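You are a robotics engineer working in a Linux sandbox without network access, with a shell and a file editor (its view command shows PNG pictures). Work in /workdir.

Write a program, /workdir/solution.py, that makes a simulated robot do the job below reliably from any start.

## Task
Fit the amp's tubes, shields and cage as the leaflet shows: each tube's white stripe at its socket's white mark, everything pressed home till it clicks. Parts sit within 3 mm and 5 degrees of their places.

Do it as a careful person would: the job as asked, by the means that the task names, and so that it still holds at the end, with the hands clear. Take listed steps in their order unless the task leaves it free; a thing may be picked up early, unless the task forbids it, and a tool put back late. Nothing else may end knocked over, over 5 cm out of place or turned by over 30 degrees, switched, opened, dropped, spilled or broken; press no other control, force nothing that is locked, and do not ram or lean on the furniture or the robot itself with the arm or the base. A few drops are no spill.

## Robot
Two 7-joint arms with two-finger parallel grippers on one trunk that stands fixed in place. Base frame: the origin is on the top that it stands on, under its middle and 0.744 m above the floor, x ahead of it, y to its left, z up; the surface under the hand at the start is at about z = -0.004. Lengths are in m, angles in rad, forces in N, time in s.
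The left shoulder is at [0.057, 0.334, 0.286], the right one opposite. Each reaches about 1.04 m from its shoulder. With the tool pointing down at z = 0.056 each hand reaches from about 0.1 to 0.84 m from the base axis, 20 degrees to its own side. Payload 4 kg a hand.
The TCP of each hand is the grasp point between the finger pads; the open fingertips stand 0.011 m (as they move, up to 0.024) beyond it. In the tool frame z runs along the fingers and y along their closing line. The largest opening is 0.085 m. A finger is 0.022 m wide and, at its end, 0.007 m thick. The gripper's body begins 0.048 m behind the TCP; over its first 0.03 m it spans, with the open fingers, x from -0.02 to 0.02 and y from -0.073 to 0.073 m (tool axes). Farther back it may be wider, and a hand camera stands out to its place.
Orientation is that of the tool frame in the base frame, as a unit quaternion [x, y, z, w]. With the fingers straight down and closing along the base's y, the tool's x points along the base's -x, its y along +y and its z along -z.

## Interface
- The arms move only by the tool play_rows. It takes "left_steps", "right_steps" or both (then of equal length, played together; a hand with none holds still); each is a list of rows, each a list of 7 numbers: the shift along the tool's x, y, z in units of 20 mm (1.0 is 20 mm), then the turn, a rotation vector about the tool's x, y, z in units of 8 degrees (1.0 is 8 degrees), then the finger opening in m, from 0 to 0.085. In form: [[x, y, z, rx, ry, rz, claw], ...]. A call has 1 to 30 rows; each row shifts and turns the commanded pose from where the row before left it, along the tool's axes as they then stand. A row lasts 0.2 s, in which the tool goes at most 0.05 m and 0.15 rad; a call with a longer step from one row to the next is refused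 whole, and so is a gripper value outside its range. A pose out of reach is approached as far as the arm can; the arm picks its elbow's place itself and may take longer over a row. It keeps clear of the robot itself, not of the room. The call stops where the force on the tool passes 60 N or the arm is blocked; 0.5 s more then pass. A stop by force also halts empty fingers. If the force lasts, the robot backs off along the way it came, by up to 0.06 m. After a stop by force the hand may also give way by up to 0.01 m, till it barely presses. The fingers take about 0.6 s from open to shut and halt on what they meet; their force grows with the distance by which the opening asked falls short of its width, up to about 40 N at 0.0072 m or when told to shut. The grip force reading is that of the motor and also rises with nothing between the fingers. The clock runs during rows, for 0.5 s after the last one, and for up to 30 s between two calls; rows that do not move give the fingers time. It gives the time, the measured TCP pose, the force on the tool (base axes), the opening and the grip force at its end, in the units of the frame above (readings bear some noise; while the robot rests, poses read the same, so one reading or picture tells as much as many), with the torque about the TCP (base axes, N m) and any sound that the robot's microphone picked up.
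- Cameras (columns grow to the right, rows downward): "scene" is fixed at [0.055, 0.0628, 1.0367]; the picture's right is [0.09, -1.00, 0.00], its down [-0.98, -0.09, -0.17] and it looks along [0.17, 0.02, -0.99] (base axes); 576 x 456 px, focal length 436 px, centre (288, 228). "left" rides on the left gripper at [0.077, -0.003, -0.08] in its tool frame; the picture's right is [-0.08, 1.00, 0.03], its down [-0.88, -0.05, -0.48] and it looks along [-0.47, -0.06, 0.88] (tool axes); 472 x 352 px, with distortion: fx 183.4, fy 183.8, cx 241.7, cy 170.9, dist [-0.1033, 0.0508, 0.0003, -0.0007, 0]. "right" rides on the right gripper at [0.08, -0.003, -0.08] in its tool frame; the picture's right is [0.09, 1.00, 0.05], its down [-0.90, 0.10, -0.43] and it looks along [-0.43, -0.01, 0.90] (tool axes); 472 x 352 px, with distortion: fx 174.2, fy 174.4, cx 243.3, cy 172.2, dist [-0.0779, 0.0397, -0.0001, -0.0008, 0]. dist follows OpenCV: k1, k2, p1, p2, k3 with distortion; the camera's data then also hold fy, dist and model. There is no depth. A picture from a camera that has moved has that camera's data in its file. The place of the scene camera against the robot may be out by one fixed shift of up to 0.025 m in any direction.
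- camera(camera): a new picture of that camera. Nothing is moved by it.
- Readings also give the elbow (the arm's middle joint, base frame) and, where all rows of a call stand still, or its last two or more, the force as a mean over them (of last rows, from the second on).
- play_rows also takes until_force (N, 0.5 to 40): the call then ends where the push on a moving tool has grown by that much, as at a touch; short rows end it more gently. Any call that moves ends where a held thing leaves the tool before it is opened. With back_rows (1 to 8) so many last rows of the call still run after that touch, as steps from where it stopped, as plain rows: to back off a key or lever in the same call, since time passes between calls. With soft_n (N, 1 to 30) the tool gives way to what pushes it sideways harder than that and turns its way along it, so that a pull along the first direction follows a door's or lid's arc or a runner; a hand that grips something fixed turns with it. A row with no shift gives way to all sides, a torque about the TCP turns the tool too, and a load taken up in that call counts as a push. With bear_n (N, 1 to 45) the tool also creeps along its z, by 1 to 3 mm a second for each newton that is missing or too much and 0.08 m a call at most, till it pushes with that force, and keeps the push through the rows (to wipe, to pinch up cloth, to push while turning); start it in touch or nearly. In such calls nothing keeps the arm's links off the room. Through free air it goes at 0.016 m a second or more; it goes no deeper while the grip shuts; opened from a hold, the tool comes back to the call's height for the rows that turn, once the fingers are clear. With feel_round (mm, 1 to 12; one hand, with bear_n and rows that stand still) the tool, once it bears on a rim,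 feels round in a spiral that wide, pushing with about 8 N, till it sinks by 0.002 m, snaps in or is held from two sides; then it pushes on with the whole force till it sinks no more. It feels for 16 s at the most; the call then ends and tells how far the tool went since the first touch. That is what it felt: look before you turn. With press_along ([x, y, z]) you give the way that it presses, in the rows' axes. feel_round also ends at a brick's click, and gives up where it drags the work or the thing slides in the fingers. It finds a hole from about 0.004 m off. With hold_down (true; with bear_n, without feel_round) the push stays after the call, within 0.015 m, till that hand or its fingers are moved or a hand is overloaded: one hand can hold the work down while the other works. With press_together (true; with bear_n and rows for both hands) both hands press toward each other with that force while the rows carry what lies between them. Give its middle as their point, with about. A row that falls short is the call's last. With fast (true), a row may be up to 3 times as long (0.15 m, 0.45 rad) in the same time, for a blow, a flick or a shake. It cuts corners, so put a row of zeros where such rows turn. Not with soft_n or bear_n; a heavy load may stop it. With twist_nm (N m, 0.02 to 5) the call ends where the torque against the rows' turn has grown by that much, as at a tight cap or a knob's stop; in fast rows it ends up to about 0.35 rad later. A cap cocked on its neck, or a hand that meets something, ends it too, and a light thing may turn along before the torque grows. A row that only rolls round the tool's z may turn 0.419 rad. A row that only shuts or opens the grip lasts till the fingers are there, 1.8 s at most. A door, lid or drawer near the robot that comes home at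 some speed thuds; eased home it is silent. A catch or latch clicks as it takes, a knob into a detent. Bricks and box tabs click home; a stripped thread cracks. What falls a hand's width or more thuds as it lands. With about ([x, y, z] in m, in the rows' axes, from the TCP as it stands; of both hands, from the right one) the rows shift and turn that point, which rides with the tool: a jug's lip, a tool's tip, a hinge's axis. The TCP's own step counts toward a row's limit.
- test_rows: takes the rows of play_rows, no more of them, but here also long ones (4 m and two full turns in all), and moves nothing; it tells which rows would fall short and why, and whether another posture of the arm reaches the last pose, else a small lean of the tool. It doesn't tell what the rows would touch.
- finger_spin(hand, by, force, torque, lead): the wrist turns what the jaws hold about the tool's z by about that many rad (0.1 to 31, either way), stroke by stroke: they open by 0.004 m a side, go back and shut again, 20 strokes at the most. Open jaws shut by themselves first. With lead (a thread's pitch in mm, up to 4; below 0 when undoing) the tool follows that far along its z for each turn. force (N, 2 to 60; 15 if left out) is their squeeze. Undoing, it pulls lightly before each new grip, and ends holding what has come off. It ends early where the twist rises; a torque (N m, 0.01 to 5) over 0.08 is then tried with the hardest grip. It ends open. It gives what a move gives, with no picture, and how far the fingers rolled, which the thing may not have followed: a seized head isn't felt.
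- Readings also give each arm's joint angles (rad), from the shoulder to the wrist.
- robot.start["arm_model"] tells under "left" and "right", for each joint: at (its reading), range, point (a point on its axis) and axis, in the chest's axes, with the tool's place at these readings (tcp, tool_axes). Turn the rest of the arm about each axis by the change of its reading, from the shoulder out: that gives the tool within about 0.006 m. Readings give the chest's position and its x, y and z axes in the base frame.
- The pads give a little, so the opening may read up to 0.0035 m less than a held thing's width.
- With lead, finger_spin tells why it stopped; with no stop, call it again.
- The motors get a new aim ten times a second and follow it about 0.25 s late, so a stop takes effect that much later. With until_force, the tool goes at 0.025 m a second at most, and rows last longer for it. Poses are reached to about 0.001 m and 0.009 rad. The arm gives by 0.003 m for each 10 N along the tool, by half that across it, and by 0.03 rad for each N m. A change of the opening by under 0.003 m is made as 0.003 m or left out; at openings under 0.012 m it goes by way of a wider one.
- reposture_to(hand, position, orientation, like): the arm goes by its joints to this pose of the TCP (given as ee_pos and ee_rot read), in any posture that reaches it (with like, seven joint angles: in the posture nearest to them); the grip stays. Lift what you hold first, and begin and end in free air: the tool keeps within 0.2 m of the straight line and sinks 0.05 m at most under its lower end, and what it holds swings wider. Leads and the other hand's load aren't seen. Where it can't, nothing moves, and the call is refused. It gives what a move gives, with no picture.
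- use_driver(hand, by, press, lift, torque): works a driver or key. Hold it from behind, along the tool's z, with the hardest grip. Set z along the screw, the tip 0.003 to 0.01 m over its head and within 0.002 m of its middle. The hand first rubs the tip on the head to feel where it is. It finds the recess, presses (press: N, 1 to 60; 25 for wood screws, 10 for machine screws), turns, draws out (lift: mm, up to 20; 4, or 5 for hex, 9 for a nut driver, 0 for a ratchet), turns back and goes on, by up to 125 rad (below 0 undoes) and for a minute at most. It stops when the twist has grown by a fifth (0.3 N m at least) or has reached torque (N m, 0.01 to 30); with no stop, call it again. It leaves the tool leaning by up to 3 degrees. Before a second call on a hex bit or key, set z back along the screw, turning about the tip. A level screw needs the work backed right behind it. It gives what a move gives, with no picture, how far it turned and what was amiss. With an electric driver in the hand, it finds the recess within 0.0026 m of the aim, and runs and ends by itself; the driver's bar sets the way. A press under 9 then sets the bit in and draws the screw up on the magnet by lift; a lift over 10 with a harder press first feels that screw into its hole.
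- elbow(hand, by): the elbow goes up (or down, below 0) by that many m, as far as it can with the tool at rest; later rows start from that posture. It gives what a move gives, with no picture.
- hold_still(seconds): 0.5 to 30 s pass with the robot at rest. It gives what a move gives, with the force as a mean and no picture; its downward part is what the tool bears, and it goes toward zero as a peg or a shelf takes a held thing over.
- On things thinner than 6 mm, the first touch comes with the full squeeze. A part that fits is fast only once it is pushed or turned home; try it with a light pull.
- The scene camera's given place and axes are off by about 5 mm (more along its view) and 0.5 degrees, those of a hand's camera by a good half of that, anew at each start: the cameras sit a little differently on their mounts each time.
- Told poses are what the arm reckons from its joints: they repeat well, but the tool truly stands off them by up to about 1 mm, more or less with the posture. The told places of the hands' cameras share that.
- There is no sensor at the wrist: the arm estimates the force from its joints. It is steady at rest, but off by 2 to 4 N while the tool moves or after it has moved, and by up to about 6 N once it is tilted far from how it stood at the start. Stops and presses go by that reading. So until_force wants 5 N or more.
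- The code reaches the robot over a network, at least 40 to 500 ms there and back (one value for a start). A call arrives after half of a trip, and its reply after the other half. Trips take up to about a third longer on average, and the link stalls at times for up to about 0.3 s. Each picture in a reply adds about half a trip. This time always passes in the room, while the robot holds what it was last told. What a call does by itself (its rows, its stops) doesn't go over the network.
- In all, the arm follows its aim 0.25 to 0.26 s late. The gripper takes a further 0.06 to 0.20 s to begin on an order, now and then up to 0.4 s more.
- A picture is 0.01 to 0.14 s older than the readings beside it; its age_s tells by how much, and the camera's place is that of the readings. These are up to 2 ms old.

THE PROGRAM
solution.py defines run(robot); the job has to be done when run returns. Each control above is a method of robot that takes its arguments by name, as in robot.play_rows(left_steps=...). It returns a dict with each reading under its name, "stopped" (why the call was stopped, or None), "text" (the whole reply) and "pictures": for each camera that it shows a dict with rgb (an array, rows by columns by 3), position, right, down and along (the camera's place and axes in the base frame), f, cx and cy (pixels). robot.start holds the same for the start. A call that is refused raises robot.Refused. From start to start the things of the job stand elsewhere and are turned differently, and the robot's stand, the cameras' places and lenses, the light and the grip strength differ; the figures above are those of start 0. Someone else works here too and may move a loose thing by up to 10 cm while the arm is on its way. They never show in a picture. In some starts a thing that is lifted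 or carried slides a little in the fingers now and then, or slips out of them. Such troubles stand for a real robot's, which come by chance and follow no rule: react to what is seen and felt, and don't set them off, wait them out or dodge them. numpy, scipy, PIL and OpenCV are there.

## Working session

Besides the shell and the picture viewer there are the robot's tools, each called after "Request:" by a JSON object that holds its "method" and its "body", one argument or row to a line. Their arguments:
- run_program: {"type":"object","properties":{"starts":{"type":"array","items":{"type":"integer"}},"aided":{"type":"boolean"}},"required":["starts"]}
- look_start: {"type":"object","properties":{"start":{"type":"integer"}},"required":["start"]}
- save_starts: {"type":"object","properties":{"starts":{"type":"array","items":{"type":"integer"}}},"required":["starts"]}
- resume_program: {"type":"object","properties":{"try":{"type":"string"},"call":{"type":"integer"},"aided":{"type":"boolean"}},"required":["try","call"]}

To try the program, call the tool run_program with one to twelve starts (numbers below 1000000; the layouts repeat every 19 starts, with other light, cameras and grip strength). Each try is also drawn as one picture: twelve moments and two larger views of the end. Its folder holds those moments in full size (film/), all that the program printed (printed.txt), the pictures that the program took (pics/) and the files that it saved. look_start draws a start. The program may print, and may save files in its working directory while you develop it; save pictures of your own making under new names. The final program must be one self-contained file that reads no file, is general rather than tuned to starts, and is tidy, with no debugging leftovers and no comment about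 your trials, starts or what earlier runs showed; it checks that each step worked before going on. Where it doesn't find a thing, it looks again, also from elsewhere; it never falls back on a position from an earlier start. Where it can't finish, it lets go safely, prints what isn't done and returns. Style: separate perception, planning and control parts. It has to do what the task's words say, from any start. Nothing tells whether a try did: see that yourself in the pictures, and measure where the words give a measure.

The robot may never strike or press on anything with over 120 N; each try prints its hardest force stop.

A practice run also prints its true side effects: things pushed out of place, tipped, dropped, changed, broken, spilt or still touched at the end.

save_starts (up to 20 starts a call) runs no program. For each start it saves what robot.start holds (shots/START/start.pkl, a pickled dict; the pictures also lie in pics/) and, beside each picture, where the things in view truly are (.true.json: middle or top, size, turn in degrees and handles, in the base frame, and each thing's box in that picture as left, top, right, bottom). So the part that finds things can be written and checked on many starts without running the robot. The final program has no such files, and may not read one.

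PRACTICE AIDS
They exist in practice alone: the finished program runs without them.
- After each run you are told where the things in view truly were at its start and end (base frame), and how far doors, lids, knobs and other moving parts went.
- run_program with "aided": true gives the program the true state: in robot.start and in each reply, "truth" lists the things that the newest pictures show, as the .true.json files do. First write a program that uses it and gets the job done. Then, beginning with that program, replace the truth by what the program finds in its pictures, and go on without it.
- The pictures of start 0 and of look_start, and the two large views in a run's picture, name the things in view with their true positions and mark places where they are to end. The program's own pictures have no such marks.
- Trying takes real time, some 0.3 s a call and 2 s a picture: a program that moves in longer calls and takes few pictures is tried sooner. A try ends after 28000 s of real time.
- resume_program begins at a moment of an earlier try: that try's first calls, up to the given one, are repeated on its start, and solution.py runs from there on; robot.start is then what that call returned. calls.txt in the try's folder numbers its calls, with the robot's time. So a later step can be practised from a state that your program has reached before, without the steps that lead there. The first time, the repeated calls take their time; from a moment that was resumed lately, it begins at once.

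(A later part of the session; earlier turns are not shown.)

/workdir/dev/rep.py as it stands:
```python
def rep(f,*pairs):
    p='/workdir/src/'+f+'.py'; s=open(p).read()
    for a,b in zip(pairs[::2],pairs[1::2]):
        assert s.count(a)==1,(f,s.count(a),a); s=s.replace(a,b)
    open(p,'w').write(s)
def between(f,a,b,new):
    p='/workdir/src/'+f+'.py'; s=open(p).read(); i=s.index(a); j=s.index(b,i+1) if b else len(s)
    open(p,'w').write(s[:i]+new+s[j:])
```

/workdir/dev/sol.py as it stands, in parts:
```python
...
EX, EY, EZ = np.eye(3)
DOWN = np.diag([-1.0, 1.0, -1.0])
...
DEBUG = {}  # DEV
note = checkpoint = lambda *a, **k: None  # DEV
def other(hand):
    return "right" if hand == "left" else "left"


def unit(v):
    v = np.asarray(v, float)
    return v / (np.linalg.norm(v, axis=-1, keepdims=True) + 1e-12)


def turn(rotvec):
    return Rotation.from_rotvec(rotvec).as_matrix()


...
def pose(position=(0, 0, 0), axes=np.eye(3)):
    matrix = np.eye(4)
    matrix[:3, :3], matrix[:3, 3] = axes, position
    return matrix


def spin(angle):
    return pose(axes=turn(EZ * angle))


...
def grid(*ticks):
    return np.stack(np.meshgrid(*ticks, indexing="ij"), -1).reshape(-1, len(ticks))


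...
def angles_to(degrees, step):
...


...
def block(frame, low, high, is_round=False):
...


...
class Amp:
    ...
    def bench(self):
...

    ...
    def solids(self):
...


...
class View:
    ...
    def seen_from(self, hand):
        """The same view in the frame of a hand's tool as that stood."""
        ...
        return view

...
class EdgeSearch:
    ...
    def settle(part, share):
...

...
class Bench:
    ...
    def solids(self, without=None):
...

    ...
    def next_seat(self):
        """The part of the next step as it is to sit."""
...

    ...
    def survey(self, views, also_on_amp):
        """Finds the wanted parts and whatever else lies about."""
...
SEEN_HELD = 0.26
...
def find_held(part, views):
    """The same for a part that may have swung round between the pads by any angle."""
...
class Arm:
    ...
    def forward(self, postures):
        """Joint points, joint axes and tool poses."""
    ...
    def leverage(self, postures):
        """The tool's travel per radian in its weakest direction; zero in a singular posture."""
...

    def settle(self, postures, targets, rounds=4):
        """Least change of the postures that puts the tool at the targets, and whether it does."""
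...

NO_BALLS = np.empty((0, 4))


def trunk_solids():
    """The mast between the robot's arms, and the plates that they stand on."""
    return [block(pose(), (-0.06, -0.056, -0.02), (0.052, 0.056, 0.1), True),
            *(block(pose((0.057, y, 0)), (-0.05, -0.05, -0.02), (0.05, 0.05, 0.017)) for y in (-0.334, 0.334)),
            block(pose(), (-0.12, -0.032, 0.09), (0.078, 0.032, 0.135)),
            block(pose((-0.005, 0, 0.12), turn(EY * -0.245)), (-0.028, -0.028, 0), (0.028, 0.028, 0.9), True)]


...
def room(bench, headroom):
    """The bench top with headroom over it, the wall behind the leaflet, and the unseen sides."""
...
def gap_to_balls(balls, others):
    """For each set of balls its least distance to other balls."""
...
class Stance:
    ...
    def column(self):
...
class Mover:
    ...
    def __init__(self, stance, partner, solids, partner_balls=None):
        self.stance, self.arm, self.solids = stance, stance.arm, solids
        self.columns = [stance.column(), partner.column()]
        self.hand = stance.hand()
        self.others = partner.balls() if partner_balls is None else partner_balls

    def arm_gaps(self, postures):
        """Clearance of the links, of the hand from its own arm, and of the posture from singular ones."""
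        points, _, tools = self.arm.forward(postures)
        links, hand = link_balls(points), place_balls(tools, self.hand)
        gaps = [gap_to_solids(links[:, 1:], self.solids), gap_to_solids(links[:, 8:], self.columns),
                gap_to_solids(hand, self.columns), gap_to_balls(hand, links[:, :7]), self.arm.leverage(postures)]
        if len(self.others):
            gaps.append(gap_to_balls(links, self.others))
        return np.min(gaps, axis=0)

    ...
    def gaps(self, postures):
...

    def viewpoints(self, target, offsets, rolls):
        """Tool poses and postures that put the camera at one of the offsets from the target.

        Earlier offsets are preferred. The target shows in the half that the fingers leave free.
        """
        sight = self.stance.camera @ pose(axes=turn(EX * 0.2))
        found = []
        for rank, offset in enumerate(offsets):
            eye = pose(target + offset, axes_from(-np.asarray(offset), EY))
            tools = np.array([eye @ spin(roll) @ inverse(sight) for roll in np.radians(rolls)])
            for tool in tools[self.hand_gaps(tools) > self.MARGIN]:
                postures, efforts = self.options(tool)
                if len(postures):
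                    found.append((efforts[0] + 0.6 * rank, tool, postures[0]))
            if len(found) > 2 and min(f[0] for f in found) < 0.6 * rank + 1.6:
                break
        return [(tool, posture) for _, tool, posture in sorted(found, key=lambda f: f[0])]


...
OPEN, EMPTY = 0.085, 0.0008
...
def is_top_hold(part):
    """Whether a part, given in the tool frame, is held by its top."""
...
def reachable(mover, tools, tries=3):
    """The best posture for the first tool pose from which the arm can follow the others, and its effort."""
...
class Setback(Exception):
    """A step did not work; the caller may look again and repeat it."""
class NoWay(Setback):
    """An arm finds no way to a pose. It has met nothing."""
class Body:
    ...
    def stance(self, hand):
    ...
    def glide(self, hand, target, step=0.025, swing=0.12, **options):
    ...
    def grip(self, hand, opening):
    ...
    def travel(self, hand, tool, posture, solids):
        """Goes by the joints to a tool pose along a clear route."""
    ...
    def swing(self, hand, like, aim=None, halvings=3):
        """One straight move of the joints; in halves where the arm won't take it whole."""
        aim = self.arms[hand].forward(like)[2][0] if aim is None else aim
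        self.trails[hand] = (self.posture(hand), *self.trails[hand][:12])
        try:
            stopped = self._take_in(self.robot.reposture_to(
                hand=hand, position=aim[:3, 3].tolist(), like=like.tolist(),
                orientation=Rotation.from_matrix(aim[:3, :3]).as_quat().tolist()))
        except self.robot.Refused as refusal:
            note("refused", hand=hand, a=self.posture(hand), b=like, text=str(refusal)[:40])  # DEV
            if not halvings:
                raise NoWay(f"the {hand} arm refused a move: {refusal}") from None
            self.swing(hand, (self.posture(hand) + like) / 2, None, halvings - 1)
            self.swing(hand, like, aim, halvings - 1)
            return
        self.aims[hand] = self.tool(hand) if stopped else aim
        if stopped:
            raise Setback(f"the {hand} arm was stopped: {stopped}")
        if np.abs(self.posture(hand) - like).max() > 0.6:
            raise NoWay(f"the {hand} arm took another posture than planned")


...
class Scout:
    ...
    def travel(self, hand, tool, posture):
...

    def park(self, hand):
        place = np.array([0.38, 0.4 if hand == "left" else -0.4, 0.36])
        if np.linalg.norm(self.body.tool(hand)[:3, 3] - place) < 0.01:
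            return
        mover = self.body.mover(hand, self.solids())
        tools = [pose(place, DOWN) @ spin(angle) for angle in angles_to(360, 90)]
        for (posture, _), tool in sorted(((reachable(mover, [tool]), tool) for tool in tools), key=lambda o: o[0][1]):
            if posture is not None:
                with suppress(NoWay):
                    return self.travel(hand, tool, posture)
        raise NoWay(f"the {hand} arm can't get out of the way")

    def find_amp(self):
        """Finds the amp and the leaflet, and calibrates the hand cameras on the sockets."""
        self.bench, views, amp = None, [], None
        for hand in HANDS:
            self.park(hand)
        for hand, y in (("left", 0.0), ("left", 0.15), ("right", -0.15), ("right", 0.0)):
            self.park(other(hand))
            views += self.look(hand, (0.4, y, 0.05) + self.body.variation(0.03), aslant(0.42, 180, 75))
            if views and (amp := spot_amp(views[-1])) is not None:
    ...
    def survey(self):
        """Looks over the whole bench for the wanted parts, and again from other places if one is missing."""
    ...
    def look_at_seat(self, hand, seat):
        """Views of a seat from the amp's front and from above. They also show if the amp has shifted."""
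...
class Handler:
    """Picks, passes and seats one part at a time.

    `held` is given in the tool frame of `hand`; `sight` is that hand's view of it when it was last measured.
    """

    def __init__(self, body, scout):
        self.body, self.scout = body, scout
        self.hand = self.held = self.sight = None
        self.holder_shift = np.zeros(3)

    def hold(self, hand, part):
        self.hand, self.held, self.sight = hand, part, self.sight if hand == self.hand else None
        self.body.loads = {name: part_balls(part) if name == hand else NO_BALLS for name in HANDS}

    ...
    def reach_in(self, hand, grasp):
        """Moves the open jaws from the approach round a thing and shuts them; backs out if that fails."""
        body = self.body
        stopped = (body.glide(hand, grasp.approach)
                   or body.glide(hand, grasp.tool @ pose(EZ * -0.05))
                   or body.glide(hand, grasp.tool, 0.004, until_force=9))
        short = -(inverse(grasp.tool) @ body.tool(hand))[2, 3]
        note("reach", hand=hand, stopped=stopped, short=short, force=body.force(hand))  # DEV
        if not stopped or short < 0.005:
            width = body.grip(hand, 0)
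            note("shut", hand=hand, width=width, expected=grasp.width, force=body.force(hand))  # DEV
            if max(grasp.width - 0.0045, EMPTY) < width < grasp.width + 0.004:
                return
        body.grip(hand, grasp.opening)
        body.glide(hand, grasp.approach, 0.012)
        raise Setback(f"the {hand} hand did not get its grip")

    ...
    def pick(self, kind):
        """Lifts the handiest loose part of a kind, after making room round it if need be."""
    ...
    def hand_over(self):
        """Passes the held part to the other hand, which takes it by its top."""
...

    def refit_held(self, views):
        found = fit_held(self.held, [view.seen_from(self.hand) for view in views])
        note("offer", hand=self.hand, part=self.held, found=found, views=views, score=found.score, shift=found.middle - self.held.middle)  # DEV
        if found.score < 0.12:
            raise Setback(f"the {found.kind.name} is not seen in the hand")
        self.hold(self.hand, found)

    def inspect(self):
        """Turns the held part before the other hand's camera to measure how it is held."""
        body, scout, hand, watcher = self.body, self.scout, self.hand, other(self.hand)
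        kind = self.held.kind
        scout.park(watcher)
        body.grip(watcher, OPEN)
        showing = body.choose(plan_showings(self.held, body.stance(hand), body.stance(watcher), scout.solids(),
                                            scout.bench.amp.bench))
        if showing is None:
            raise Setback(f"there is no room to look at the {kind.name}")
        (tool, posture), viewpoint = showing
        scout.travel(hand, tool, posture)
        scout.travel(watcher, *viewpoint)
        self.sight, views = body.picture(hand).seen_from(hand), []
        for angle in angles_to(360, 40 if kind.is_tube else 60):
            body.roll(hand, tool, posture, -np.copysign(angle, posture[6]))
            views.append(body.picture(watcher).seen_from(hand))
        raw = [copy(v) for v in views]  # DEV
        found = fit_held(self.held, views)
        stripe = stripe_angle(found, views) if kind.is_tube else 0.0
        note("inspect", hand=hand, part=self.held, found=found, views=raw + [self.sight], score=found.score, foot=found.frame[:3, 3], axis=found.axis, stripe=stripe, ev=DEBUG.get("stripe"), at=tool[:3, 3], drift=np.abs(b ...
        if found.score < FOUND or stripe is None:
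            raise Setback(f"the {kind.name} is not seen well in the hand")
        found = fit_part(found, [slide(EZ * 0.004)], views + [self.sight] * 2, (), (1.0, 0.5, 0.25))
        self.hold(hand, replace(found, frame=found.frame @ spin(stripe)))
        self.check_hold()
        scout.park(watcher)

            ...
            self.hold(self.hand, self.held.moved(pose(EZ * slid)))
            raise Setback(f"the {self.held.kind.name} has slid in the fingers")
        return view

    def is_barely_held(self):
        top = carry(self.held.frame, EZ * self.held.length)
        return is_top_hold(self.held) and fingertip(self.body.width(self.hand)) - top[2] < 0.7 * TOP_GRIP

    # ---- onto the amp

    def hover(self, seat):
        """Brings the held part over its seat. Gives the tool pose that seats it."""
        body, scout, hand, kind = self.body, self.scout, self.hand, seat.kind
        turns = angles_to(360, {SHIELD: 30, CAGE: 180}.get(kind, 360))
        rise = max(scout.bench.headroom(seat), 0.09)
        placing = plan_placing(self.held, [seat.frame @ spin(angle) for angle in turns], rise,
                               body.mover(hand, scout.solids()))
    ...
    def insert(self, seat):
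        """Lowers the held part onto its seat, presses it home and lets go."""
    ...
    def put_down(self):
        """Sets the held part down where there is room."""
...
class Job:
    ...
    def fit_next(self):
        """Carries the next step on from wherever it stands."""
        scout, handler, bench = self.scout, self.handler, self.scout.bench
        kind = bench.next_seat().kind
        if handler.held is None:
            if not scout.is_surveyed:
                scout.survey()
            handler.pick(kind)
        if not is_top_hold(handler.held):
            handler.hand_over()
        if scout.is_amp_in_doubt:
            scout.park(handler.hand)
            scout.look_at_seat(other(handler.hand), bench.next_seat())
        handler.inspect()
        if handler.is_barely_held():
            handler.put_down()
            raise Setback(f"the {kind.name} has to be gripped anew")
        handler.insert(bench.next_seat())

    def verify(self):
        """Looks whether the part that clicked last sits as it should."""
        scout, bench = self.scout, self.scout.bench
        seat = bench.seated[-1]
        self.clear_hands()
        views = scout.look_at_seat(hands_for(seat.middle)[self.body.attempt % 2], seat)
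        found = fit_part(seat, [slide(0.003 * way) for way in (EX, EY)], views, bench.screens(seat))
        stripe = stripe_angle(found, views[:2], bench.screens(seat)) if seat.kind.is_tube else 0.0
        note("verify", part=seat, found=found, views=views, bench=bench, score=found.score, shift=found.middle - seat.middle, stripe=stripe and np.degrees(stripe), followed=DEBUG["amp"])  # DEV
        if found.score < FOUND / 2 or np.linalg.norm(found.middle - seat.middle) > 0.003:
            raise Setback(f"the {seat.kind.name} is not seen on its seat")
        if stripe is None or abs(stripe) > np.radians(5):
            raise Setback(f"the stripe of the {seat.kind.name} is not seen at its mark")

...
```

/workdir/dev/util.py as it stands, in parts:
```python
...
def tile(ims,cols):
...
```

```bash
cd /workdir && cat src/f_bench.py; cat dev/mk.sh dev/harness.py dev/final.py dev/rep.py; cat dev/extra_drop.py
```

```text
# ======================================================================================
# Perception: what lies on the bench
# ======================================================================================

GLIMPSED, FOUND = 0.11, 0.16


class Map:
    """A plan of part of the bench at one height, each spot taken from the views most above it.

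    It holds each spot's colour, and how busy the pictures are there.
    """

    STEP = 0.002

    def __init__(self, views, centre, reach, solids):
        self.sheet = sheet_at(pose(centre), reach, self.STEP)
        total = np.zeros(self.sheet.shape, np.float32)
        weight, rises = np.zeros((2, *self.sheet.shape[:2]), np.float32)
        for view in views:
            steep = unit(view.eye - self.sheet)[..., 2]
            near = steep > 0.7
            tone, seen = view.plan_view(self.sheet[near], solids)
            share = seen * steep[near] ** 12 / (view.eye[2] - centre[2]) ** 4
            light = np.full(near.shape, np.nan)
            light[near] = np.where(seen, np.log(tone.mean(-1) + 0.15), np.nan)
            rises[near] += np.nan_to_num(np.hypot(*np.gradient(light))[near]) * share
            total[near] += tone * share[:, None]
            weight[near] += share
        self.seen = weight > 0
        self.tone = np.where(self.seen[..., None], total / np.maximum(weight, 1e-9)[..., None], np.float32(1))
        self.busy = rises / np.maximum(weight, 1e-9)

    def outside(self, solids, margin):
        free = self.seen.copy()
        for solid in solids:
            free[free] = solid.distance(self.sheet[free]) > margin
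        return free

    @staticmethod
    def vivid(tone):
        logs = np.log(tone + 0.15)
        return logs + 1.5 * (logs - logs.mean(-1, keepdims=True))

    def matches(self, patches, scale, angles, free, count):
        """The places and headings at which the plan correlates best with a sketch made of patches."""
        logs = self.vivid(self.tone) * free[..., None]
        powers = np.dstack([free, logs.mean(-1), (logs ** 2).mean(-1)]).astype(np.float32)
        local = sheet_at(pose(), scale * np.hypot(max(np.abs(patches[0][:2])), patches[0][2]) + 0.002, self.STEP)
        scores = []
        for angle in angles:
            along, across, _ = np.moveaxis(local @ turn(EZ * angle) / scale, -1, 0)
            sketch, window = np.full(local.shape, patches[0][3]), None
            for start, end, half, tone in patches:
                inside = np.minimum(np.minimum(along - start, end - along), half - np.abs(across))
                cover = ramp(inside, -self.STEP, self.STEP)
                window = np.float32(cover / cover.sum()) if window is None else window
                sketch += cover[..., None] * (tone - sketch)
            sketch = self.vivid(sketch)
            sketch -= (sketch.mean(-1) * window).sum()
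            share, mean, square = np.moveaxis(correlate(powers, window), -1, 0)
            mean /= np.maximum(share, 0.1)
            product = sum(correlate(logs[..., i], sketch[..., i] * window) for i in range(3)) / 3
            product -= mean * correlate(powers[..., 0], sketch.mean(-1) * window)
            variance = np.maximum(square - share * mean ** 2, 0) + 0.01
            scores.append(product / np.sqrt(variance * ((sketch ** 2).mean(-1) * window).sum()) * (share > 0.55))
        turned = np.argmax(scores, axis=0)
        cells = peaks(np.max(scores, axis=0), 5, 0.25)[:count]
        DEBUG["ncc"] = np.max(scores, axis=0)[tuple(cells.T)]  # DEV
        return [(self.sheet[tuple(cell)], angles[turned[tuple(cell)]]) for cell in cells]


def sketch_of(kind):
    """How a lying part looks from above: patches (from, to, half width, tone) about its anchor."""
    top, side = kind.length, max(kind.radius, kind.half_width)
    if kind.is_tube:
        base = np.array(kind.base_tone)
        patches = [(-0.005, top + 0.008, side + 0.007, 0.8), (0, PINS, 0.003, base), (PINS, BASE_TOP, side, base),
                   (*LABEL, side - 0.003, base + 0.1), (PINS, BASE_TOP, 0.005, base + 0.55),
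                   (BASE_TOP, top, kind.top_radius, 0.58), (BASE_TOP, 0.041, 0.005, 0.85)]
    elif kind is SHIELD:
        patches = [(-0.012, top + 0.012, side + 0.008, 0.85), (0, top, side, 1.0), (0, top, 0.009, 2.0)]
    else:
        patches = [(-0.03, top + 0.03, side + 0.03, 0.85), (-0.005, top + 0.005, side + 0.005, 0.4)]
    return [(start - kind.anchor, end - kind.anchor, half, tone) for start, end, half, tone in patches]


SHIELD_TOP_SKETCH = [(-0.026, 0.026, 0.026, 0.9), (-0.015, 0.015, 0.015, 1.6), (-0.006, 0.006, 0.006, 0.4)]
HOLDER_SKETCH = [(-0.135, 0.135, 0.045, 0.85), (-0.12, 0.12, 0.03, 0.4), (-0.119, 0.119, 0.0245, (1.35, 1.0, 0.7))]
HOLDER_SKETCH += [(x - 0.009, x + 0.009, 0.009, 0.4) for x, _, _ in HOLDER_HOLES]


def find_clutter(plan, bench_height, known):
    """Boxes round whatever stands out from the bench top and is none of the known solids."""
    free = plan.outside(known, 0.003)
    logs = np.log(plan.tone + 0.15)
    filled = np.where(free[..., None], logs, blur(logs * free[..., None], 12) / (blur(free, 12)[..., None] + 1e-6))
    ground = cv2.medianBlur(np.uint8(np.clip(filled * 80 + 140, 0, 255)), 45) / 80 - 1.75
    odd = filled - ground
    level = odd.mean(-1)
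    glint = cv2.dilate(np.uint8((blur(level, 1) - blur(level, 3) > 0.17) & plan.outside(known, 0.008)), disc(5))
    mask = np.uint8(((np.ptp(odd, axis=-1) > 0.2) | (level > 0.3) | (glint > 0)) & free)
    mask = ndimage.binary_fill_holes(cv2.morphologyEx(mask, cv2.MORPH_CLOSE, disc(2))) & free
    labels, count = ndimage.label(cv2.morphologyEx(np.uint8(mask), cv2.MORPH_OPEN, disc(3)))
    solids = []
    for label in range(1, count + 1):
        centre, size, angle = cv2.minAreaRect(np.float32(plan.sheet[labels == label][:, :2]))
        is_small = max(size) < 0.036
        half = np.full(2, 0.013) if is_small else np.array(size) / 2 + 0.001
        solids.append(block(pose((*centre, bench_height)) @ spin(np.radians(angle)),
                            (*-half, 0), (*half, 0.017 if is_small else 0.032), is_small))
    return solids


def find_leaflet(views, amp):
    """The leaflet that leans behind the amp, as a solid."""
    def outline(_):
        corners = PAGE_WIDTH / 2 * np.outer([1, -1, -1, 1, 1], EY) + PAGE_HEIGHT * np.outer([0, 0, 1, 1, 0], EZ)
        return np.vstack([straight(a, b, 0.025) for a, b in zip(corners, corners[1:])])

    def fit(frame, rounds):
        foot = frame[:3, 3]
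        grow = 0.06 * (pose(-foot) - np.diag([0, 0, 0, 1]))
        return fit_outline(outline, frame, on_bench(foot, 0.022, 0.09) + [grow, slide(EZ * 0.008)],
                           views, amp.solids()[:2], rounds)

    views = nearest_views(views, amp.point([0.2, 0, 0.12]), (), 6)
    guesses = [amp.frame @ pose((0.12 * amp.scale + x, y, 0)) @ spin(angle) @ pose(axes=turn(EY * PAGE_LEAN))
               for x, y, angle in grid((0.025, 0.065), np.arange(-0.16, 0.17, 0.04), (-0.16, 0, 0.16))]
    fits = sorted((fit(guess, (1.0,)) for guess in guesses), key=lambda f: -f[1])
    frame, support = max((fit(frame, (0.6, 0.3, 0.1)) for frame, _ in fits[:4]), key=lambda f: f[1])
    size = np.linalg.norm(frame[:3, 0])
    DEBUG["leaflet"] = support  # DEV
    if support < 0.3:
        return None
    return block(pose(frame[:3, 3], frame[:3, :3] / size), (-0.002, -size * PAGE_WIDTH / 2 - 0.002, 0),
                 (0.16, size * PAGE_WIDTH / 2 + 0.002, size * PAGE_HEIGHT + 0.005))


def find_holder(plan, views, amp, solids):
    """The pose of the wooden tube holder, or None."""
    fits = [fit_holder(pose((*place[:2], amp.bench)) @ spin(angle), nearest_views(views, place, solids, 6), amp, solids, 0.02)
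            for place, angle in plan.matches(HOLDER_SKETCH, amp.scale, angles_to(180, 6), plan.seen, 6)]
    frame, support = max(fits, key=lambda fit: fit[1], default=(None, 0))
    DEBUG["holder"] = DEBUG["ncc"][0], support  # DEV
    return frame if support > 0.3 else None


def fit_holder(frame, views, amp, solids, way):
    return fit_outline(lambda eye: box_outline(eye, *amp.scale * HOLDER), frame,
                       on_bench(frame[:3, 3], way, 5 * way), views, solids, (1.0, 0.4, 0.15))


@dataclass
class Bench:
    """All that is known to stand and lie about, and the parts that a close look did not bear out."""
    amp: Amp
    leaflet: Solid
    holder: np.ndarray = None
    loose: list = field(default_factory=list)
    seated: list = field(default_factory=list)
    clutter: list = field(default_factory=list)
    mistaken: list = field(default_factory=list)

    def screens(self, without=None):
        """The solids that hide things from the cameras."""
        parts = [part.solid() for part in self.loose + self.seated if part is not without]
        return self.amp.solids()[:2] + [self.leaflet] + trunk_solids() + self.holder_solids()[:1] + parts

    def holder_solids(self):
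        return [] if self.holder is None else [block(self.holder, *self.amp.scale * box) for box in (HOLDER, HOLDER_PAD)]

    def solids(self, without=None):
        parts = [part.solid() for part in self.loose + self.seated if part is not without]
        return self.amp.solids() + [self.leaflet] + trunk_solids() + self.holder_solids() + parts + self.clutter

    def in_holder(self, part):
        return self.holder is not None and part.is_standing and self.holder_solids()[0].distance(part.frame[:3, 3]) < 0

    def move_holder(self, matrix):
        for part in filter(self.in_holder, self.loose):
            part.frame = matrix @ part.frame
        self.holder = matrix @ self.holder

    def with_holder_moved(self, matrix):
        bench = replace(self, loose=[copy(part) for part in self.loose])
        bench.move_holder(matrix)
        return bench

    def next_seat(self):
        """The part of the next step as it is to sit."""
        kind, place = STEPS[len(self.seated)]
        return Part(kind, self.amp.scale, pose(self.amp.point(place), self.amp.frame[:3, :3]))

    def wanted(self):
        return [kind for kind, _ in STEPS[len(self.seated):]]

    def headroom(self, part):
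        """How far a part has to rise to be clear of its neighbours and of what it covers."""
        return max((covered.length + 0.03 for covered in self.covered_by(part)), default=0.07)

    def covered_by(self, cover):
        return [part for part in self.seated if part is not cover and cover.solid().distance(part.middle) < 0]

    def amp_outline(self, eye):
        """The edges of the chassis, of the empty sockets and of the uncovered seated parts."""
        amp = self.amp
        pieces = [box_outline(eye, *amp.scale * CHASSIS, 0.025)]
        socket = amp.scale * np.array([PLATE[1, 2], SOCKET_TOP, SOCKET_RADIUS])
        for foot in amp.scale * np.outer(SOCKET_Y[len(self.seated):], EY):
            pieces.append(foot + drum_outline(eye - foot, *socket, rims=(False, True)))
        covered = [part for cover in self.seated if not cover.kind.is_tube for part in self.covered_by(cover)]
        for part in self.seated:
            if part not in covered:
                local = inverse(amp.frame) @ part.frame
                pieces.append(carry(local, part_outline(part, carry(inverse(local), eye))))
        return np.vstack(pieces)

    def fit_amp(self, views, way, solids=(), change=np.zeros(5)):
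        guess = self.amp.nudged(change).frame
        return fit_outline(self.amp_outline, guess, on_bench(guess[:3, 3], way, 6 * way), views, solids, (1.0, 0.4, 0.15))

    def follow_amp(self, views):
        """Moves the amp with its parts to where the views show it, if it has shifted. Tells if they show it."""
        frame, support = self.fit_amp(views, 0.01)
        if support < FOUND:
            shifts = np.linspace(-0.09, 0.09, 7)
            frame, support = max((self.fit_amp(views, 0.017, change=change)
                                  for change in grid(shifts, shifts, [0], (-0.2, 0, 0.2), [0])), key=lambda fit: fit[1])
        motion, ends = frame @ inverse(self.amp.frame), np.array([self.amp.socket(0), self.amp.socket(3)])
        DEBUG["amp"] = support, np.linalg.norm(carry(motion, ends) - ends, axis=1).max()  # DEV
        if support > FOUND and np.linalg.norm(carry(motion, ends) - ends, axis=1).max() > 0.0018:
            self.amp.frame = frame
            for part in self.seated:
                part.frame = motion @ part.frame
        return support > FOUND

    def has_room(self, part, slack):
        """Whether the part's axis keeps off the known solids."""
        axis = carry(part.frame, np.outer(np.linspace(0.25, 0.75, 4), EZ * part.length))
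        return min(solid.distance(axis).min() for solid in self.screens()) > part.radius - slack

    def guesses(self, kind, plan, high_plan):
        """Groups of poses worth trying wherever the plans hint at a part, and how far off they may be."""
        amp, free = self.amp, plan.outside(self.screens() + self.holder_solids(), 0.002)
        angles = angles_to(360 if kind.is_tube else 180, 15)
        for place, angle in plan.matches(sketch_of(kind), amp.scale, angles, free, 3 if kind is CAGE else 12):
            poses = lying_poses(kind, amp, place)
            if kind is CAGE:
                yield poses + standing_poses(kind, amp, place), 0.022
            elif kind is SHIELD:
                yield [part for part in poses if abs(part.axis @ heading(angle)) > 0.9], 0.009
            else:
                yield [part for part in poses if self.has_room(part, 0.009)], 0.004
        if kind.is_tube:
            for cell in peaks(blur(plan.busy * free, 3.5), 5, 0)[:10]:
                poses = staggered(lying_poses(kind, amp, plan.sheet[tuple(cell)]), -0.001)
                yield [part for part in poses if self.has_room(part, 0.012)], 0.007
        if kind is SHIELD:
            for place, _ in high_plan.matches(SHIELD_TOP_SKETCH, amp.scale, [0.0], high_plan.seen, 10):
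                yield standing_poses(kind, amp, place), 0.006

    def guesses_on_amp(self, views):
        """The same for the part of the next step, if that has fallen onto the chassis or onto its seat."""
        seat = self.next_seat()
        plans = [self.plan(views, CHASSIS[1, 2] + height) for height in (0.016, SHIELD.length)]
        for plan in plans:
            plan.seen &= self.amp.is_under(plan.sheet)
        yield from self.guesses(seat.kind, *plans)
        yield [seat.moved(pose(EZ * rise)) for rise in (0.003, 0.007, 0.011)], 0.006

    def fits(self, groups, views):
        screens = self.screens()
        for poses, way in groups:
            seeing = poses and nearest_views(views, poses[0].point(EZ * poses[0].kind.anchor), screens, 5)
            if len(seeing) > 1:
                yield best_fit(poses, seeing, screens, way)

    def admit(self, fits, wanted):
        """Takes the best of the fits for loose parts, and strikes them off the wanted list."""
        def rank(part):
            errors = [known for known in self.mistaken if known.kind is part.kind and known.solid().distance(part.middle) < 0]
            return -part.score * 0.5 ** len(errors)

        for part in sorted(fits, key=rank):
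            DEBUG["found"].append(part)  # DEV
            is_on_seat = np.linalg.norm(part.middle - self.next_seat().middle) < 0.015
            has_room = self.has_room(part, 0.008) or part.kind.is_tube and self.in_holder(part) or is_on_seat
            is_new = all(known.solid().distance(part.middle) > 0.005 for known in self.loose)
            if part.score > GLIMPSED and part.kind in wanted and has_room and is_new:
                wanted.remove(part.kind)
                self.loose.append(part)

    def plan(self, views, height):
        return Map(views, (0.33, 0, self.amp.bench + height * self.amp.scale), (0.39, 0.54), self.screens())

    def locate_holder(self, views):
        self.holder = None
        self.holder = find_holder(self.plan(views, 0.02), views, self.amp, self.screens())

    def survey(self, views, also_on_amp):
        """Finds the wanted parts and whatever else lies about."""
        wanted, self.loose, self.clutter = self.wanted(), [], []
        DEBUG["found"] = []  # DEV
        holes = [] if self.holder is None else [self.holder @ pose(hole) for hole in self.amp.scale * HOLDER_HOLES]
        in_holes = list(self.fits([([Part(kind, self.amp.scale, hole)], 0.004)
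                                   for hole in holes for kind in set(wanted) if kind.is_tube], views))
        self.admit([tube for tube in in_holes if tube.score > FOUND], wanted)
        plan, high_plan = self.plan(views, 0.016), self.plan(views, SHIELD.length)
        for kind in (CAGE, RECTIFIER, PREAMP, POWER, SHIELD):
            if kind in wanted:
                faint = [tube for tube in in_holes if tube.kind is kind]
                groups = list(self.guesses(kind, plan, high_plan))
                if also_on_amp and kind is self.next_seat().kind:
                    groups += self.guesses_on_amp(views)
                self.admit([*faint, *self.fits(groups, views)], wanted)
        DEBUG["plan"] = plan  # DEV
        self.clutter = find_clutter(self.plan(views, 0.015), self.amp.bench, self.solids())

    def refit_near(self, part, views):
        """Fits the holder and the loose parts next to a part anew, from its close views."""
        if self.holder is not None and self.holder_solids()[0].distance(part.middle) < 0.07:
            screens = self.amp.solids() + [loose.solid() for loose in self.loose]
            frame, support = fit_holder(self.holder, views, self.amp, screens, 0.006)
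            self.holder = frame if support > 0.3 else self.holder
        for near in self.loose:
            if near is not part and near.solid().distance(part.middle) < 0.07:
                found = best_fit([near], views, self.screens(near), 0.005)
                near.frame = found.frame if found.score > FOUND else near.frame
#!/bin/bash
# dev build: dev/sol.py = all sources; solution.py = harness. optional arg: checkpoint to resume from
cd /workdir; for f in src/*.py; do cat $f; echo; echo; done > dev/sol.py; python3 -m py_compile dev/sol.py
if [ -n "$1" ]; then sed "s|^RESUME=None|RESUME='/workdir/$1'|" dev/harness.py > solution.py; else cp dev/harness.py solution.py; fi
import os; os.environ["OMP_NUM_THREADS"]=os.environ["OPENBLAS_NUM_THREADS"]="1"
import sys, pickle, time, copy, importlib.util, shutil, glob
shutil.copy('/workdir/dev/sol.py','sol_copy.py')
spec=importlib.util.spec_from_file_location('sol','sol_copy.py'); sol=importlib.util.module_from_spec(spec); sys.modules['sol']=sol; spec.loader.exec_module(sol)
import numpy as np, cv2
cv2.setNumThreads(1)
np.set_printoptions(precision=4,suppress=True,linewidth=250)
sol.View.__getstate__=lambda s:{k:v for k,v in s.__dict__.items() if k not in('tone','robot_range')}
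sol.Kind.__reduce__=lambda k:{'preamp tube':'PREAMP','power tube':'POWER','rectifier':'RECTIFIER','shield':'SHIELD','cage':'CAGE'}[k.name]
RESUME=None
#EXTRA
class Spy:
    def __init__(s,r): s.r=r; s.n=0; s.start=r.start; s.Refused=r.Refused; s.t=0; s.truth=None
    def __getattr__(s,name):
        f=getattr(s.r,name)
        def call(**k):
            out=f(**k); s.n+=1; s.t=out.get('t',s.t)
            if out.get('truth'): s.truth=out['truth']
            if out.get('heard') or (out.get('stopped') and 'until_force' not in k): sol.note('event',call=name,heard=out.get('heard'),stopped=out.get('stopped'),L=out.get('left_ee_pos'),R=out.get('right_ee_pos'))
            return out
        return call
def run(robot):
    spy=Spy(robot); log=open('log.txt','w'); count=[0]; t0=time.time(); os.makedirs('n',exist_ok=True)
    def short(v):
        if isinstance(v,float): return f'{v:.4g}'
        if isinstance(v,(list,tuple)): return '('+' '.join(map(short,v))+')'
        return str(v)
    def note(tag,**k):
        count[0]+=1
        big=('views','bench','part','found','screens','amp','leaflet','grasp','wanted','seat_part','mounts')
        s=' '.join(f'{a}={short(b)}' for a,b in k.items() if not isinstance(b,(sol.Part,sol.Bench)) and (a not in big or a=='found'))
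        if spy.truth and 'views' in k and 'part' in k:
            key=k['part'].kind.name.split()[0]; k['truth']=spy.truth
            s+=' TRUTH '+str([(t['centre'],t['yaw'],t['tilt']) for t in spy.truth if key in t['name'] or (tag=='verify' and 'chassis' in t['name'])])
        log.write(f"{count[0]} c{spy.n} t{spy.t:.0f} cpu{time.process_time():.0f} r{time.time()-t0:.0f} {tag} {k['part'].kind.name if 'part' in k else ''} {s}\n"); log.flush()
        if 'views' in k or 'bench' in k: pickle.dump(k,open(f'n/{count[0]:03d}_{tag}.pkl','wb'))
    def checkpoint(job):
        job.body.robot=None; job.body.readings.pop('pictures',None); pickle.dump(job,open(f'n/ck_{spy.n}.pkl','wb')); job.body.robot=spy; note('checkpoint')
    sol.note,sol.checkpoint=note,checkpoint
    if RESUME:
        job=pickle.load(open(RESUME,'rb')); job.body.robot=spy; spy.n=int(RESUME.split('_')[-1][:-4]); sol.Scout.find_amp=lambda s:None
        for a in job.body.arms.values(): a.low[5]=0.2
    else: job=sol.Job(spy)
    job.work()
import glob,re,subprocess,sys
out=[]
for f in sorted(glob.glob('/workdir/src/*.py')):
    out.append(''.join(l for l in open(f) if not l.rstrip().endswith('# DEV')).rstrip('\n')+'\n')
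s='\n\n'.join(out).replace('DEBUG.get("hardest", 44)','44')
assert 'DEBUG' not in s and 'note(' not in s and 'checkpoint' not in s
p=sys.argv[1] if len(sys.argv)>1 else '/workdir/solution.py'
open(p,'w').write(s); compile(s,p,'exec')
print(len(s.splitlines()),'lines; long:',[i+1 for i,l in enumerate(s.splitlines()) if len(l)>120])
subprocess.run(['python3','/workdir/dev/names.py',p])
def rep(f,*pairs):
    p='/workdir/src/'+f+'.py'; s=open(p).read()
    for a,b in zip(pairs[::2],pairs[1::2]):
        assert s.count(a)==1,(f,s.count(a),a); s=s.replace(a,b)
    open(p,'w').write(s)
def between(f,a,b,new):
    p='/workdir/src/'+f+'.py'; s=open(p).read(); i=s.index(a); j=s.index(b,i+1) if b else len(s)
    open(p,'w').write(s[:i]+new+s[j:])
DONE=set(); START=0
_init=sol.Job.__init__
def init(j,robot):
    global START
    START=int(np.asarray(robot.start['pictures']['scene']['rgb']).astype(int).sum()%840); _init(j,robot); sol.note('forced',k=START)
sol.Job.__init__=init
def want(h,mode):
    i=len(h.scout.bench.seated); k=START
    if i in DONE or (i+k)%7 not in (0,2,5) or (i+k//2)%3!=mode: return False
    DONE.add(i); sol.note('forced',mode=mode,step=i); return True
def drop(h):
    h.body.grip(h.hand,h.body.width(h.hand)+0.012); raise sol.Setback('forced drop')
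_hover,_line,_over,_bare=sol.Handler.hover,sol.Handler.line_up,sol.Handler.hand_over,sol.Handler.is_barely_held
def hover(h,seat):
    t=_hover(h,seat)
    if want(h,0): drop(h)
    return t
def line(h,t):
    t=_line(h,t)
    if want(h,1): drop(h)
    return t
def over(h):
    if want(h,2):
        b=h.body; r=np.random.default_rng(START); to=h.scout.bench.amp.point([r.uniform(-.04,.02),r.uniform(-.13,.13),.19 if h.held.kind.is_tube else .24])
        h.scout.park(sol.other(h.hand))
        t=sol.pose(to-h.held.moved(b.tool(h.hand)).middle)@b.tool(h.hand); q=b.mover(h.hand,h.scout.solids()).options(t)[0]
        if len(q): h.scout.travel(h.hand,t,q[0]); drop(h)
    _over(h)
def bare(h):
    i=len(h.scout.bench.seated)
    if i==START%4 and ('b',i) not in DONE: DONE.add(('b',i)); return True
    return _bare(h)
sol.Handler.hover,sol.Handler.line_up,sol.Handler.hand_over,sol.Handler.is_barely_held=hover,line,over,bare
```

```bash
cd /workdir && cat > /tmp/e.py <<'EOF'
exec(open('/workdir/dev/rep.py').read())
rep('n_world','''        self.columns = [stance.column(), partner.column()]
''','''        self.columns = [stance.column(), partner.column(), MAST_ZONE]
''','''        """Clearance of the links, of the hand from its own arm, and of the posture from singular ones."""
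''','''        """Clearance of the links, of the hand from its own arm, and of the posture from awkward ones.

        Awkward are singular postures, and those in which the fingers point upward.
        """
''','''gap_to_balls(hand, links[:, :7]), self.arm.leverage(postures)]
''','''gap_to_balls(hand, links[:, :7]),
                self.arm.leverage(postures), 0.25 * (0.11 - tools[:, 2, 2])]
''','''NO_BALLS = np.empty((0, 4))
''','''NO_BALLS = np.empty((0, 4))
MAST = pose((-0.005, 0, 0.12), turn(EY * -0.245))
MAST_ZONE = block(MAST, (-0.11, -0.11, 0.2), (0.11, 0.11, 0.9), True)
''','''block(pose((-0.005, 0, 0.12), turn(EY * -0.245)), (-0.028''','''block(MAST, (-0.028''',
'''    def viewpoints(self, target''','''    def way_out(self):
        """The short shift of the tool that gains the most room."""
        shifts = 0.04 * unit(grid((-1, 0, 1), (-1, 0, 1), (0.5, 2)))
        tool = self.arm.forward(self.stance.posture)[2][0]
        postures, reached = self.arm.settle(np.tile(self.stance.posture, (len(shifts), 1)),
                                            np.array([pose(shift) @ tool for shift in shifts]))
        return shifts[np.argmax(self.gaps(postures) + reached + 0.1 * shifts[:, 2])]

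    def viewpoints(self, target''')
between('s_scout','    def park(self, hand):','    def find_amp(self):','''    def park(self, hand, tries=4):
        """Takes a hand up and to its side; where it finds no way there, it first edges into the open."""
        body, place = self.body, np.array([0.38, 0.4 if hand == "left" else -0.4, 0.36])
        if np.linalg.norm(body.tool(hand)[:3, 3] - place) < 0.01:
            return
        mover = body.mover(hand, self.solids())
        tools = [pose(place, DOWN) @ spin(angle) for angle in angles_to(360, 90)]
        for (posture, _), tool in sorted(((reachable(mover, [tool]), tool) for tool in tools), key=lambda o: o[0][1]):
            if posture is not None:
                with suppress(NoWay):
                    return self.travel(hand, tool, posture)
        way_out = pose(body.mover(hand, self.solids()).way_out())
        note("wayout", hand=hand, way=way_out[:3, 3], q=body.posture(hand))  # DEV
        if not tries or body.glide(hand, way_out @ body.aims[hand], 0.005, until_force=12):
            raise NoWay(f"the {hand} arm can't get out of the way")
        self.park(hand, tries - 1)

''')
rep('r_body','''        if np.abs(self.posture(hand) - like).max() > 0.6:
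''','''        if np.abs(self.posture(hand) - like).max() > 0.6:
            note("flipped", hand=hand, a=self.trails[hand][0], b=like, got=self.posture(hand))  # DEV
''')
between('t_hands','    def refit_held(self, views):','    def inspect(self):','''    def refit_held(self, views):
        """Measures anew how the part is held; if it has swung round, the plans made for it are void."""
        before, found = self.held, find_held(self.held, [view.seen_from(self.hand) for view in views])
        note("offer", hand=self.hand, part=self.held, found=found, views=views, score=found.score, shift=found.middle - self.held.middle, both=DEBUG["held"])  # DEV
        if found.score < SEEN_HELD:
            raise Setback(f"the {found.kind.name} is not seen in the hand")
        self.hold(self.hand, found)
        if found.axis @ before.axis < 0.9:
            raise Setback(f"the {found.kind.name} has swung round in the fingers")

''')
between('t_hands','    def is_barely_held(self):','    # ---- onto the amp','')
rep('t_hands','''    `held` is given in the tool frame of `hand`; `sight` is that hand's view of it when it was last measured.
''','''    `held` is given in the tool frame of `hand`; `sight` is that hand's view of it when it was last measured,
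    and `setbacks` counts what has gone wrong since that hand took it.
''','''        self.holder_shift = np.zeros(3)

    def hold(self, hand, part):
        self.hand, self.held, self.sight = hand, part, self.sight if hand == self.hand else None
''','''        self.holder_shift, self.setbacks = np.zeros(3), 0

    def hold(self, hand, part):
        if hand != self.hand:
            self.sight, self.setbacks = None, 0
        self.hand, self.held = hand, part
''','''        body = self.body
        if self.hand is not None and body.grip(self.hand, 0) < EMPTY:''','''        body = self.body
        self.setbacks += 1
        if self.hand is not None and body.grip(self.hand, 0) < EMPTY:''')
between('u_job','        kind = bench.next_seat().kind','    def verify(self):','''        if handler.held is not None and handler.setbacks >= (5 if is_top_hold(handler.held) else 3):
            handler.setbacks = 0
            handler.put_down()
        if handler.held is None:
            if not scout.is_surveyed:
                scout.survey()
            handler.pick(bench.next_seat().kind)
        if not is_top_hold(handler.held):
            handler.hand_over()
        if scout.is_amp_in_doubt:
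            scout.park(handler.hand)
            scout.look_at_seat(other(handler.hand), bench.next_seat())
        handler.inspect()
        handler.insert(bench.next_seat())

''')
EOF
python3 /tmp/e.py && dev/mk.sh && cat dev/t_show.py dev/t_meet.py dev/t_offer.py dev/t_dir.py dev/util.py
```

```text
exec(open('/workdir/dev/util.py').read())
import time
from multiprocessing import Pool
np.set_printoptions(precision=2)
def mk(n):
    j=Job(_R(n)); b=pickle.load(open(f'/workdir/dev/bench_{n}.pkl','rb')); b.mistaken=[]; j.scout.bench=b; return j
def parked(j,hand):
    place = np.array([0.38, 0.4 if hand == "left" else -0.4, 0.36]); m=j.body.mover(hand,j.scout.solids())
    return replace(j.body.stance(hand),posture=reachable(m,[pose(place,DOWN)])[0])
def one(n):
    j=mk(n); B=j.scout.bench; amp=B.amp; P={h:parked(j,h) for h in HANDS}; out=[]
    for kind in (PREAMP,RECTIFIER,CAGE):
        p=Part(kind,amp.scale,pose()); g=next(top_grasps(p,[0])); held=p.moved(inverse(g.tool))
        if kind is CAGE: B.seated=[Part(k,amp.scale,pose(amp.point(pl),amp.frame[:3,:3])) for k,pl in STEPS[:-1]]; B.loose=[]
        for h in HANDS:
            H=replace(P[h],width=g.width,load=part_balls(held)); t=time.time()
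            sh=next(plan_showings(held,H,P[other(h)],j.scout.solids(),amp.bench),None)
            if not sh: out.append(f'{n} {kind.name} {h} NONE'); continue
            tool,q,way,(vt,vq)=sh
            out.append(' '.join(map(str,(n,kind.name[:3],h[0],held.moved(tool).frame[:3,3],tool[:3,2],q[:6],vq[:6],'%.3f %.3f %.1fs'%(H.arm.leverage(q)[0],P[other(h)].arm.leverage(vq)[0],time.time()-t)))))
    return '\n'.join(out)
if __name__=='__main__':
  with Pool(2) as P:
    for s in P.imap(one,map(int,sys.argv[1:])): print(s)
exec(open('/workdir/dev/util.py').read())
import time
from multiprocessing import Pool
job=pickle.load(open('/workdir/runs/025_start60/n/ck_1231.pkl','rb')) if os.path.exists('/workdir/runs/025_start60/n/ck_1231.pkl') else None
b=job.body; S=job.scout.solids(); amp=job.scout.bench.amp
def one(a):
    kind,scale=a; kind=list(KN.values())[kind]
    part=Part(kind,scale,pose((0.2,0,0.015),axes_from(EX,EZ))); seen=set(); out=[]
    for g in side_grasps(part):
        h=part.moved(inverse(g.tool)); 
        if abs(g.tool[2,1])>1e-6 or g.opening-g.width<.017: continue
        tips=carry(inverse(h.frame),EZ*fingertip(g.width)); pitch=round(np.degrees(np.arcsin(h.axis[2])))
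        depth=np.hypot(*tips[:2])/np.cos(np.radians(pitch))
        if depth<.009: continue
        height=round((tips[2]-depth*h.axis[2])/scale*1000); key=(height,pitch,int(h.axis[0]>0))
        giver=replace(b.stance('left'),width=g.width,load=part_balls(h)); taker=b.stance('right')
        gt=giver.arm.forward(giver.posture)[2][0]
        mover=Mover(replace(taker,width=2*h.radius+.022),replace(giver,load=NO_BALLS),[]); mover.columns=[]
        mover.others=place_balls(gt,replace(giver,load=NO_BALLS).hand())[0]
        gaps=[round(1000*mover.hand_gaps(np.array([r.tool,r.approach])).min()) for r in receiving_grasps(h.moved(gt),gt)]
        out.append((key,gaps))
    return kind.name,scale,out
for name,scale,out in map(one,[(k,s) for k in range(4) for s in (.93,1.07)]):
    print(name,scale,'blocked:',[(k,max(g)) for k,g in sorted(out) if max(g)<=3])
exec(open('/workdir/dev/util.py').read())
from multiprocessing import Pool
import time
cv2.setNumThreads(1)
def one(f):
    k=pickle.load(open(f,'rb')); name=f.split('/')[3]+'/'+f.split('/')[-1][:3]
    p=k['part']
    key=p.kind.name.split()[0]; T=[t for t in k.get('truth',[]) if key in t['name']]
    if not T: return None
    def err(p):
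        w=p.moved(k['views'][-1].tools[k['hand']]); return round(1000*min(np.linalg.norm(t['centre']-w.middle) for t in T))
    V=[v.seen_from(k['hand']) for v in k['views']]; t=time.time()
    f=find_held(p,V)
    return name,p.kind.name,err(k['found']),err(f),np.round(DEBUG['held'],2),round(time.time()-t,1)
with Pool(2) as P: R=[r for r in P.map(one,sorted(glob.glob('/workdir/runs/02*/n/*_offer.pkl'))) if r]
for r in R:
    if max(r[2:4])>=6: print(*r)
print(len(R),np.mean([r[5] for r in R]))
exec(open('/workdir/dev/util.py').read())
# collects lying-tube examine cases with the true direction
out=[]
for name,k in notes('02[0-9]*','examine'):
    p=k['found']
    if not p.kind.is_tube or abs(p.axis[2])>.5 or 'truth' not in k: continue
    key=p.kind.name.split()[0]
    T=[t for t in k['truth'] if key in t['name']]
    if not T: continue
    a=p.point(EZ*p.kind.anchor); t=min(T,key=lambda t:np.linalg.norm(t['centre']-a))
    d=np.array(t['centre'])-a
    if np.linalg.norm(d)>.035 or abs(unit(d)@p.axis)<.9: print(name,'off',d,round(p.score,2)); continue
    if d@p.axis<0: print(name,'FLIPPED'); p=p.moved(expm(pivot(a,EZ*np.pi)))
    for v in k['views']: v.__dict__.pop('tone',None); v.__dict__.pop('robot_range',None)
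    out.append((name,p.kind.name,p.scale,p.frame,[v.__dict__ for v in k['views']],[(s.frame,s.half,s.is_round) for s in k['screens']]))
pickle.dump(out,open('/workdir/dev/dir.pkl','wb')); print(len(out))
import os; os.environ["OMP_NUM_THREADS"]=os.environ["OPENBLAS_NUM_THREADS"]="1"
import sys, json, glob, pickle, os
for f in sorted(glob.glob('/workdir/src/*.py')):
    exec(compile(open(f).read(),f,'exec'),globals())
np.set_printoptions(precision=4,suppress=True,linewidth=170)
def load(p):
    d=json.load(open(p[:-4]+'.json')); d['rgb']=cv2.imread(p)[:,:,::-1]
    return View(d,p.split('_')[-1][:-4])
def tri(obs):
    A=np.zeros((3,3));b=np.zeros(3)
    for v,px in obs:
        r=v.rays([px])[0]; M=np.eye(3)-np.outer(r,r); A+=M; b+=M@v.eye
    return np.linalg.solve(A,b)
def save(n,im): cv2.imwrite(f'/workdir/v/{n}.png',np.clip(im,0,255).astype(np.uint8)[...,::-1] if im.ndim==3 else np.clip(im,0,255).astype(np.uint8))
def tile(ims,cols):
    ims=[np.dstack([i]*3) if i.ndim==2 else i for i in ims]
    h=max(i.shape[0] for i in ims); w=max(i.shape[1] for i in ims)
    ims=[np.pad(i,((0,h-i.shape[0]),(0,w-i.shape[1]),(0,0))) for i in ims]
    while len(ims)%cols: ims.append(np.zeros_like(ims[0]))
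    return np.vstack([np.hstack(ims[i:i+cols]) for i in range(0,len(ims),cols)])
DATA=sorted(glob.glob('/workdir/runs/009_*/views.pkl')+glob.glob('/workdir/runs/01[01]_*/views.pkl'),key=lambda p:int(p.split('start')[1].split('/')[0]))
def mkview(d):
    v=View.__new__(View); v.__dict__.update({k:x for k,x in d.items() if k in('camera','tools','blockers','rgb','told','mount','focal','centre','dist')}); v.drift=0; return v
def num(p): return int(p.split('start')[1].split('/')[0])
def data(p):
    if isinstance(p,int): p=[q for q in DATA if num(q)==p][0]
    T,out=pickle.load(open(p,'rb'))
    return T,[(t,mkview(d)) for t,d in out]
def label(im,t): im=np.ascontiguousarray(np.clip(im,0,255).astype(np.uint8)); cv2.putText(im,str(t),(2,12),0,.42,(255,255,0),1); return im
def cdata(n):
    T,vs=data(n); f,s,m=pickle.load(open('/workdir/dev/cal.pkl','rb'))[n]
    for t,v in vs: v.mount=m[v.camera]
    return T,vs,Amp(f,s)
NUMS=[num(p) for p in DATA]
KN={'preamp tube':PREAMP,'power tube':POWER,'rectifier tube':RECTIFIER,'tube shield':SHIELD,'tube cage':CAGE}
def draw(v,pts,centre,r,size=300,col=(0,255,0)):
    px=v.project(np.asarray(centre,float)); k=size/2/r
    M=np.array([[k,0,size/2-px[0]*k],[0,k,size/2-px[1]*k]])
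    im=cv2.warpAffine(np.clip(v.tone*110,0,255).astype(np.uint8),M,(size,size),flags=cv2.INTER_CUBIC)
    for q in v.project(np.reshape(pts,(-1,3))):
        x,y=np.rint(M@[*q,1]).astype(int)
        if 0<=x<size and 0<=y<size: im[y,x]=col
    return im
def drawpart(v,p,size=300,zoom=.75):
    return draw(v,carry(p.frame,part_outline(p,carry(inverse(p.frame),v.eye))),p.middle,v.focal[0]*p.length*zoom*(1.3 if p.kind is CAGE else 1)/np.linalg.norm(v.eye-p.middle),size)
WANT=[PREAMP,PREAMP,POWER,RECTIFIER,SHIELD,SHIELD,CAGE]
def true_leaflet(T):
    t=T['leaflet'][0]; k=t['size'][0]/.412; L=pose([*t['centre'][:2],t['foot_top_z'][0]])@spin(np.radians(t['yaw']+90))
    return block(L@pose([-.095*k,0,0],turn(EY*.524)),(-.002,-.208*k,0),(.16,.208*k,.305*k))
def drawplan(plan,parts,solids=(),k=1):
    im=cv2.resize(np.clip(plan.tone*110,0,255).astype(np.uint8)[::-1,::-1],None,fx=k,fy=k,interpolation=cv2.INTER_CUBIC)
    px=lambda p:tuple(np.rint((((plan.sheet[-1,-1]-p)/plan.STEP)[[1,0]]+.5)*k-.5).astype(int).tolist())
    for p in parts:
        cv2.line(im,px(p.frame[:3,3]),px(p.frame[:3,3]+p.axis*p.length),(0,255,0)); cv2.circle(im,px(p.frame[:3,3]),2,(0,255,0))
        cv2.putText(im,f'{p.kind.name[:3]}{p.score*100:.0f}',px(p.middle),0,.35,(255,255,0))
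    for s in solids:
        c=carry(s.frame,heading(np.arange(0,6.3,.3))*s.half[0]) if s.is_round else carry(s.frame,np.array([(1,1,0),(1,-1,0),(-1,-1,0),(-1,1,0)])*s.half)
        cv2.polylines(im,[np.array([px(q) for q in c])],True,(0,255,255))
    return im
import types
_m=types.ModuleType('sol'); _m.__dict__.update(globals()); sys.modules['sol']=_m
def N(run,i):
    return pickle.load(open(glob.glob(f'/workdir/runs/{run}/n/{i:03d}_*.pkl')[0],'rb'))
def notes(pat,tag):
    for p in sorted(glob.glob(f'/workdir/runs/{pat}/n/*_{tag}.pkl')):
        yield p.split('/')[3]+'/'+p.split('/')[-1][:3],pickle.load(open(p,'rb'))
class _R:
    def __init__(s,n): s.start=pickle.load(open(f'/workdir/shots/{n}/start.pkl','rb'))
def mkjob(n):
    j=Job(_R(n)); j.bench=pickle.load(open(f'/workdir/dev/bench_{n}.pkl','rb')); return j
def schem(b,extra=(),k=560,lines=()):
    im=np.full((int(.72*k),int(.95*k),3),40,np.uint8)
    px=lambda p:(int((.5-p[1])*k),int((.7-p[0])*k))
    def poly(s,col):
        c=carry(s.frame,grid((-1,1),(-1,1),(-1,1))*s.half) if not(s.is_round and s.frame[2,2]>.9) else carry(s.frame,heading(np.arange(0,6.3,.3))*s.half[0])
        cv2.polylines(im,[cv2.convexHull(np.array([px(q) for q in c]))],True,col)
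    for s in b.amp.solids()+[b.leaflet]+trunk_solids()[:3]+b.holder_solids()[:1]+b.clutter: poly(s,(150,150,150))
    for p,col in [(p,{PREAMP:(255,160,0),POWER:(0,200,255),RECTIFIER:(255,50,50)}.get(p.kind,(255,255,255))) for p in b.loose]+[(p,(0,255,0)) for p in extra]:
        poly(p.solid(),col); cv2.circle(im,px(p.frame[:3,3]),3,col,-1)
    for a,c in lines: cv2.arrowedLine(im,px(a),px(c),(255,0,255))
    return im
```

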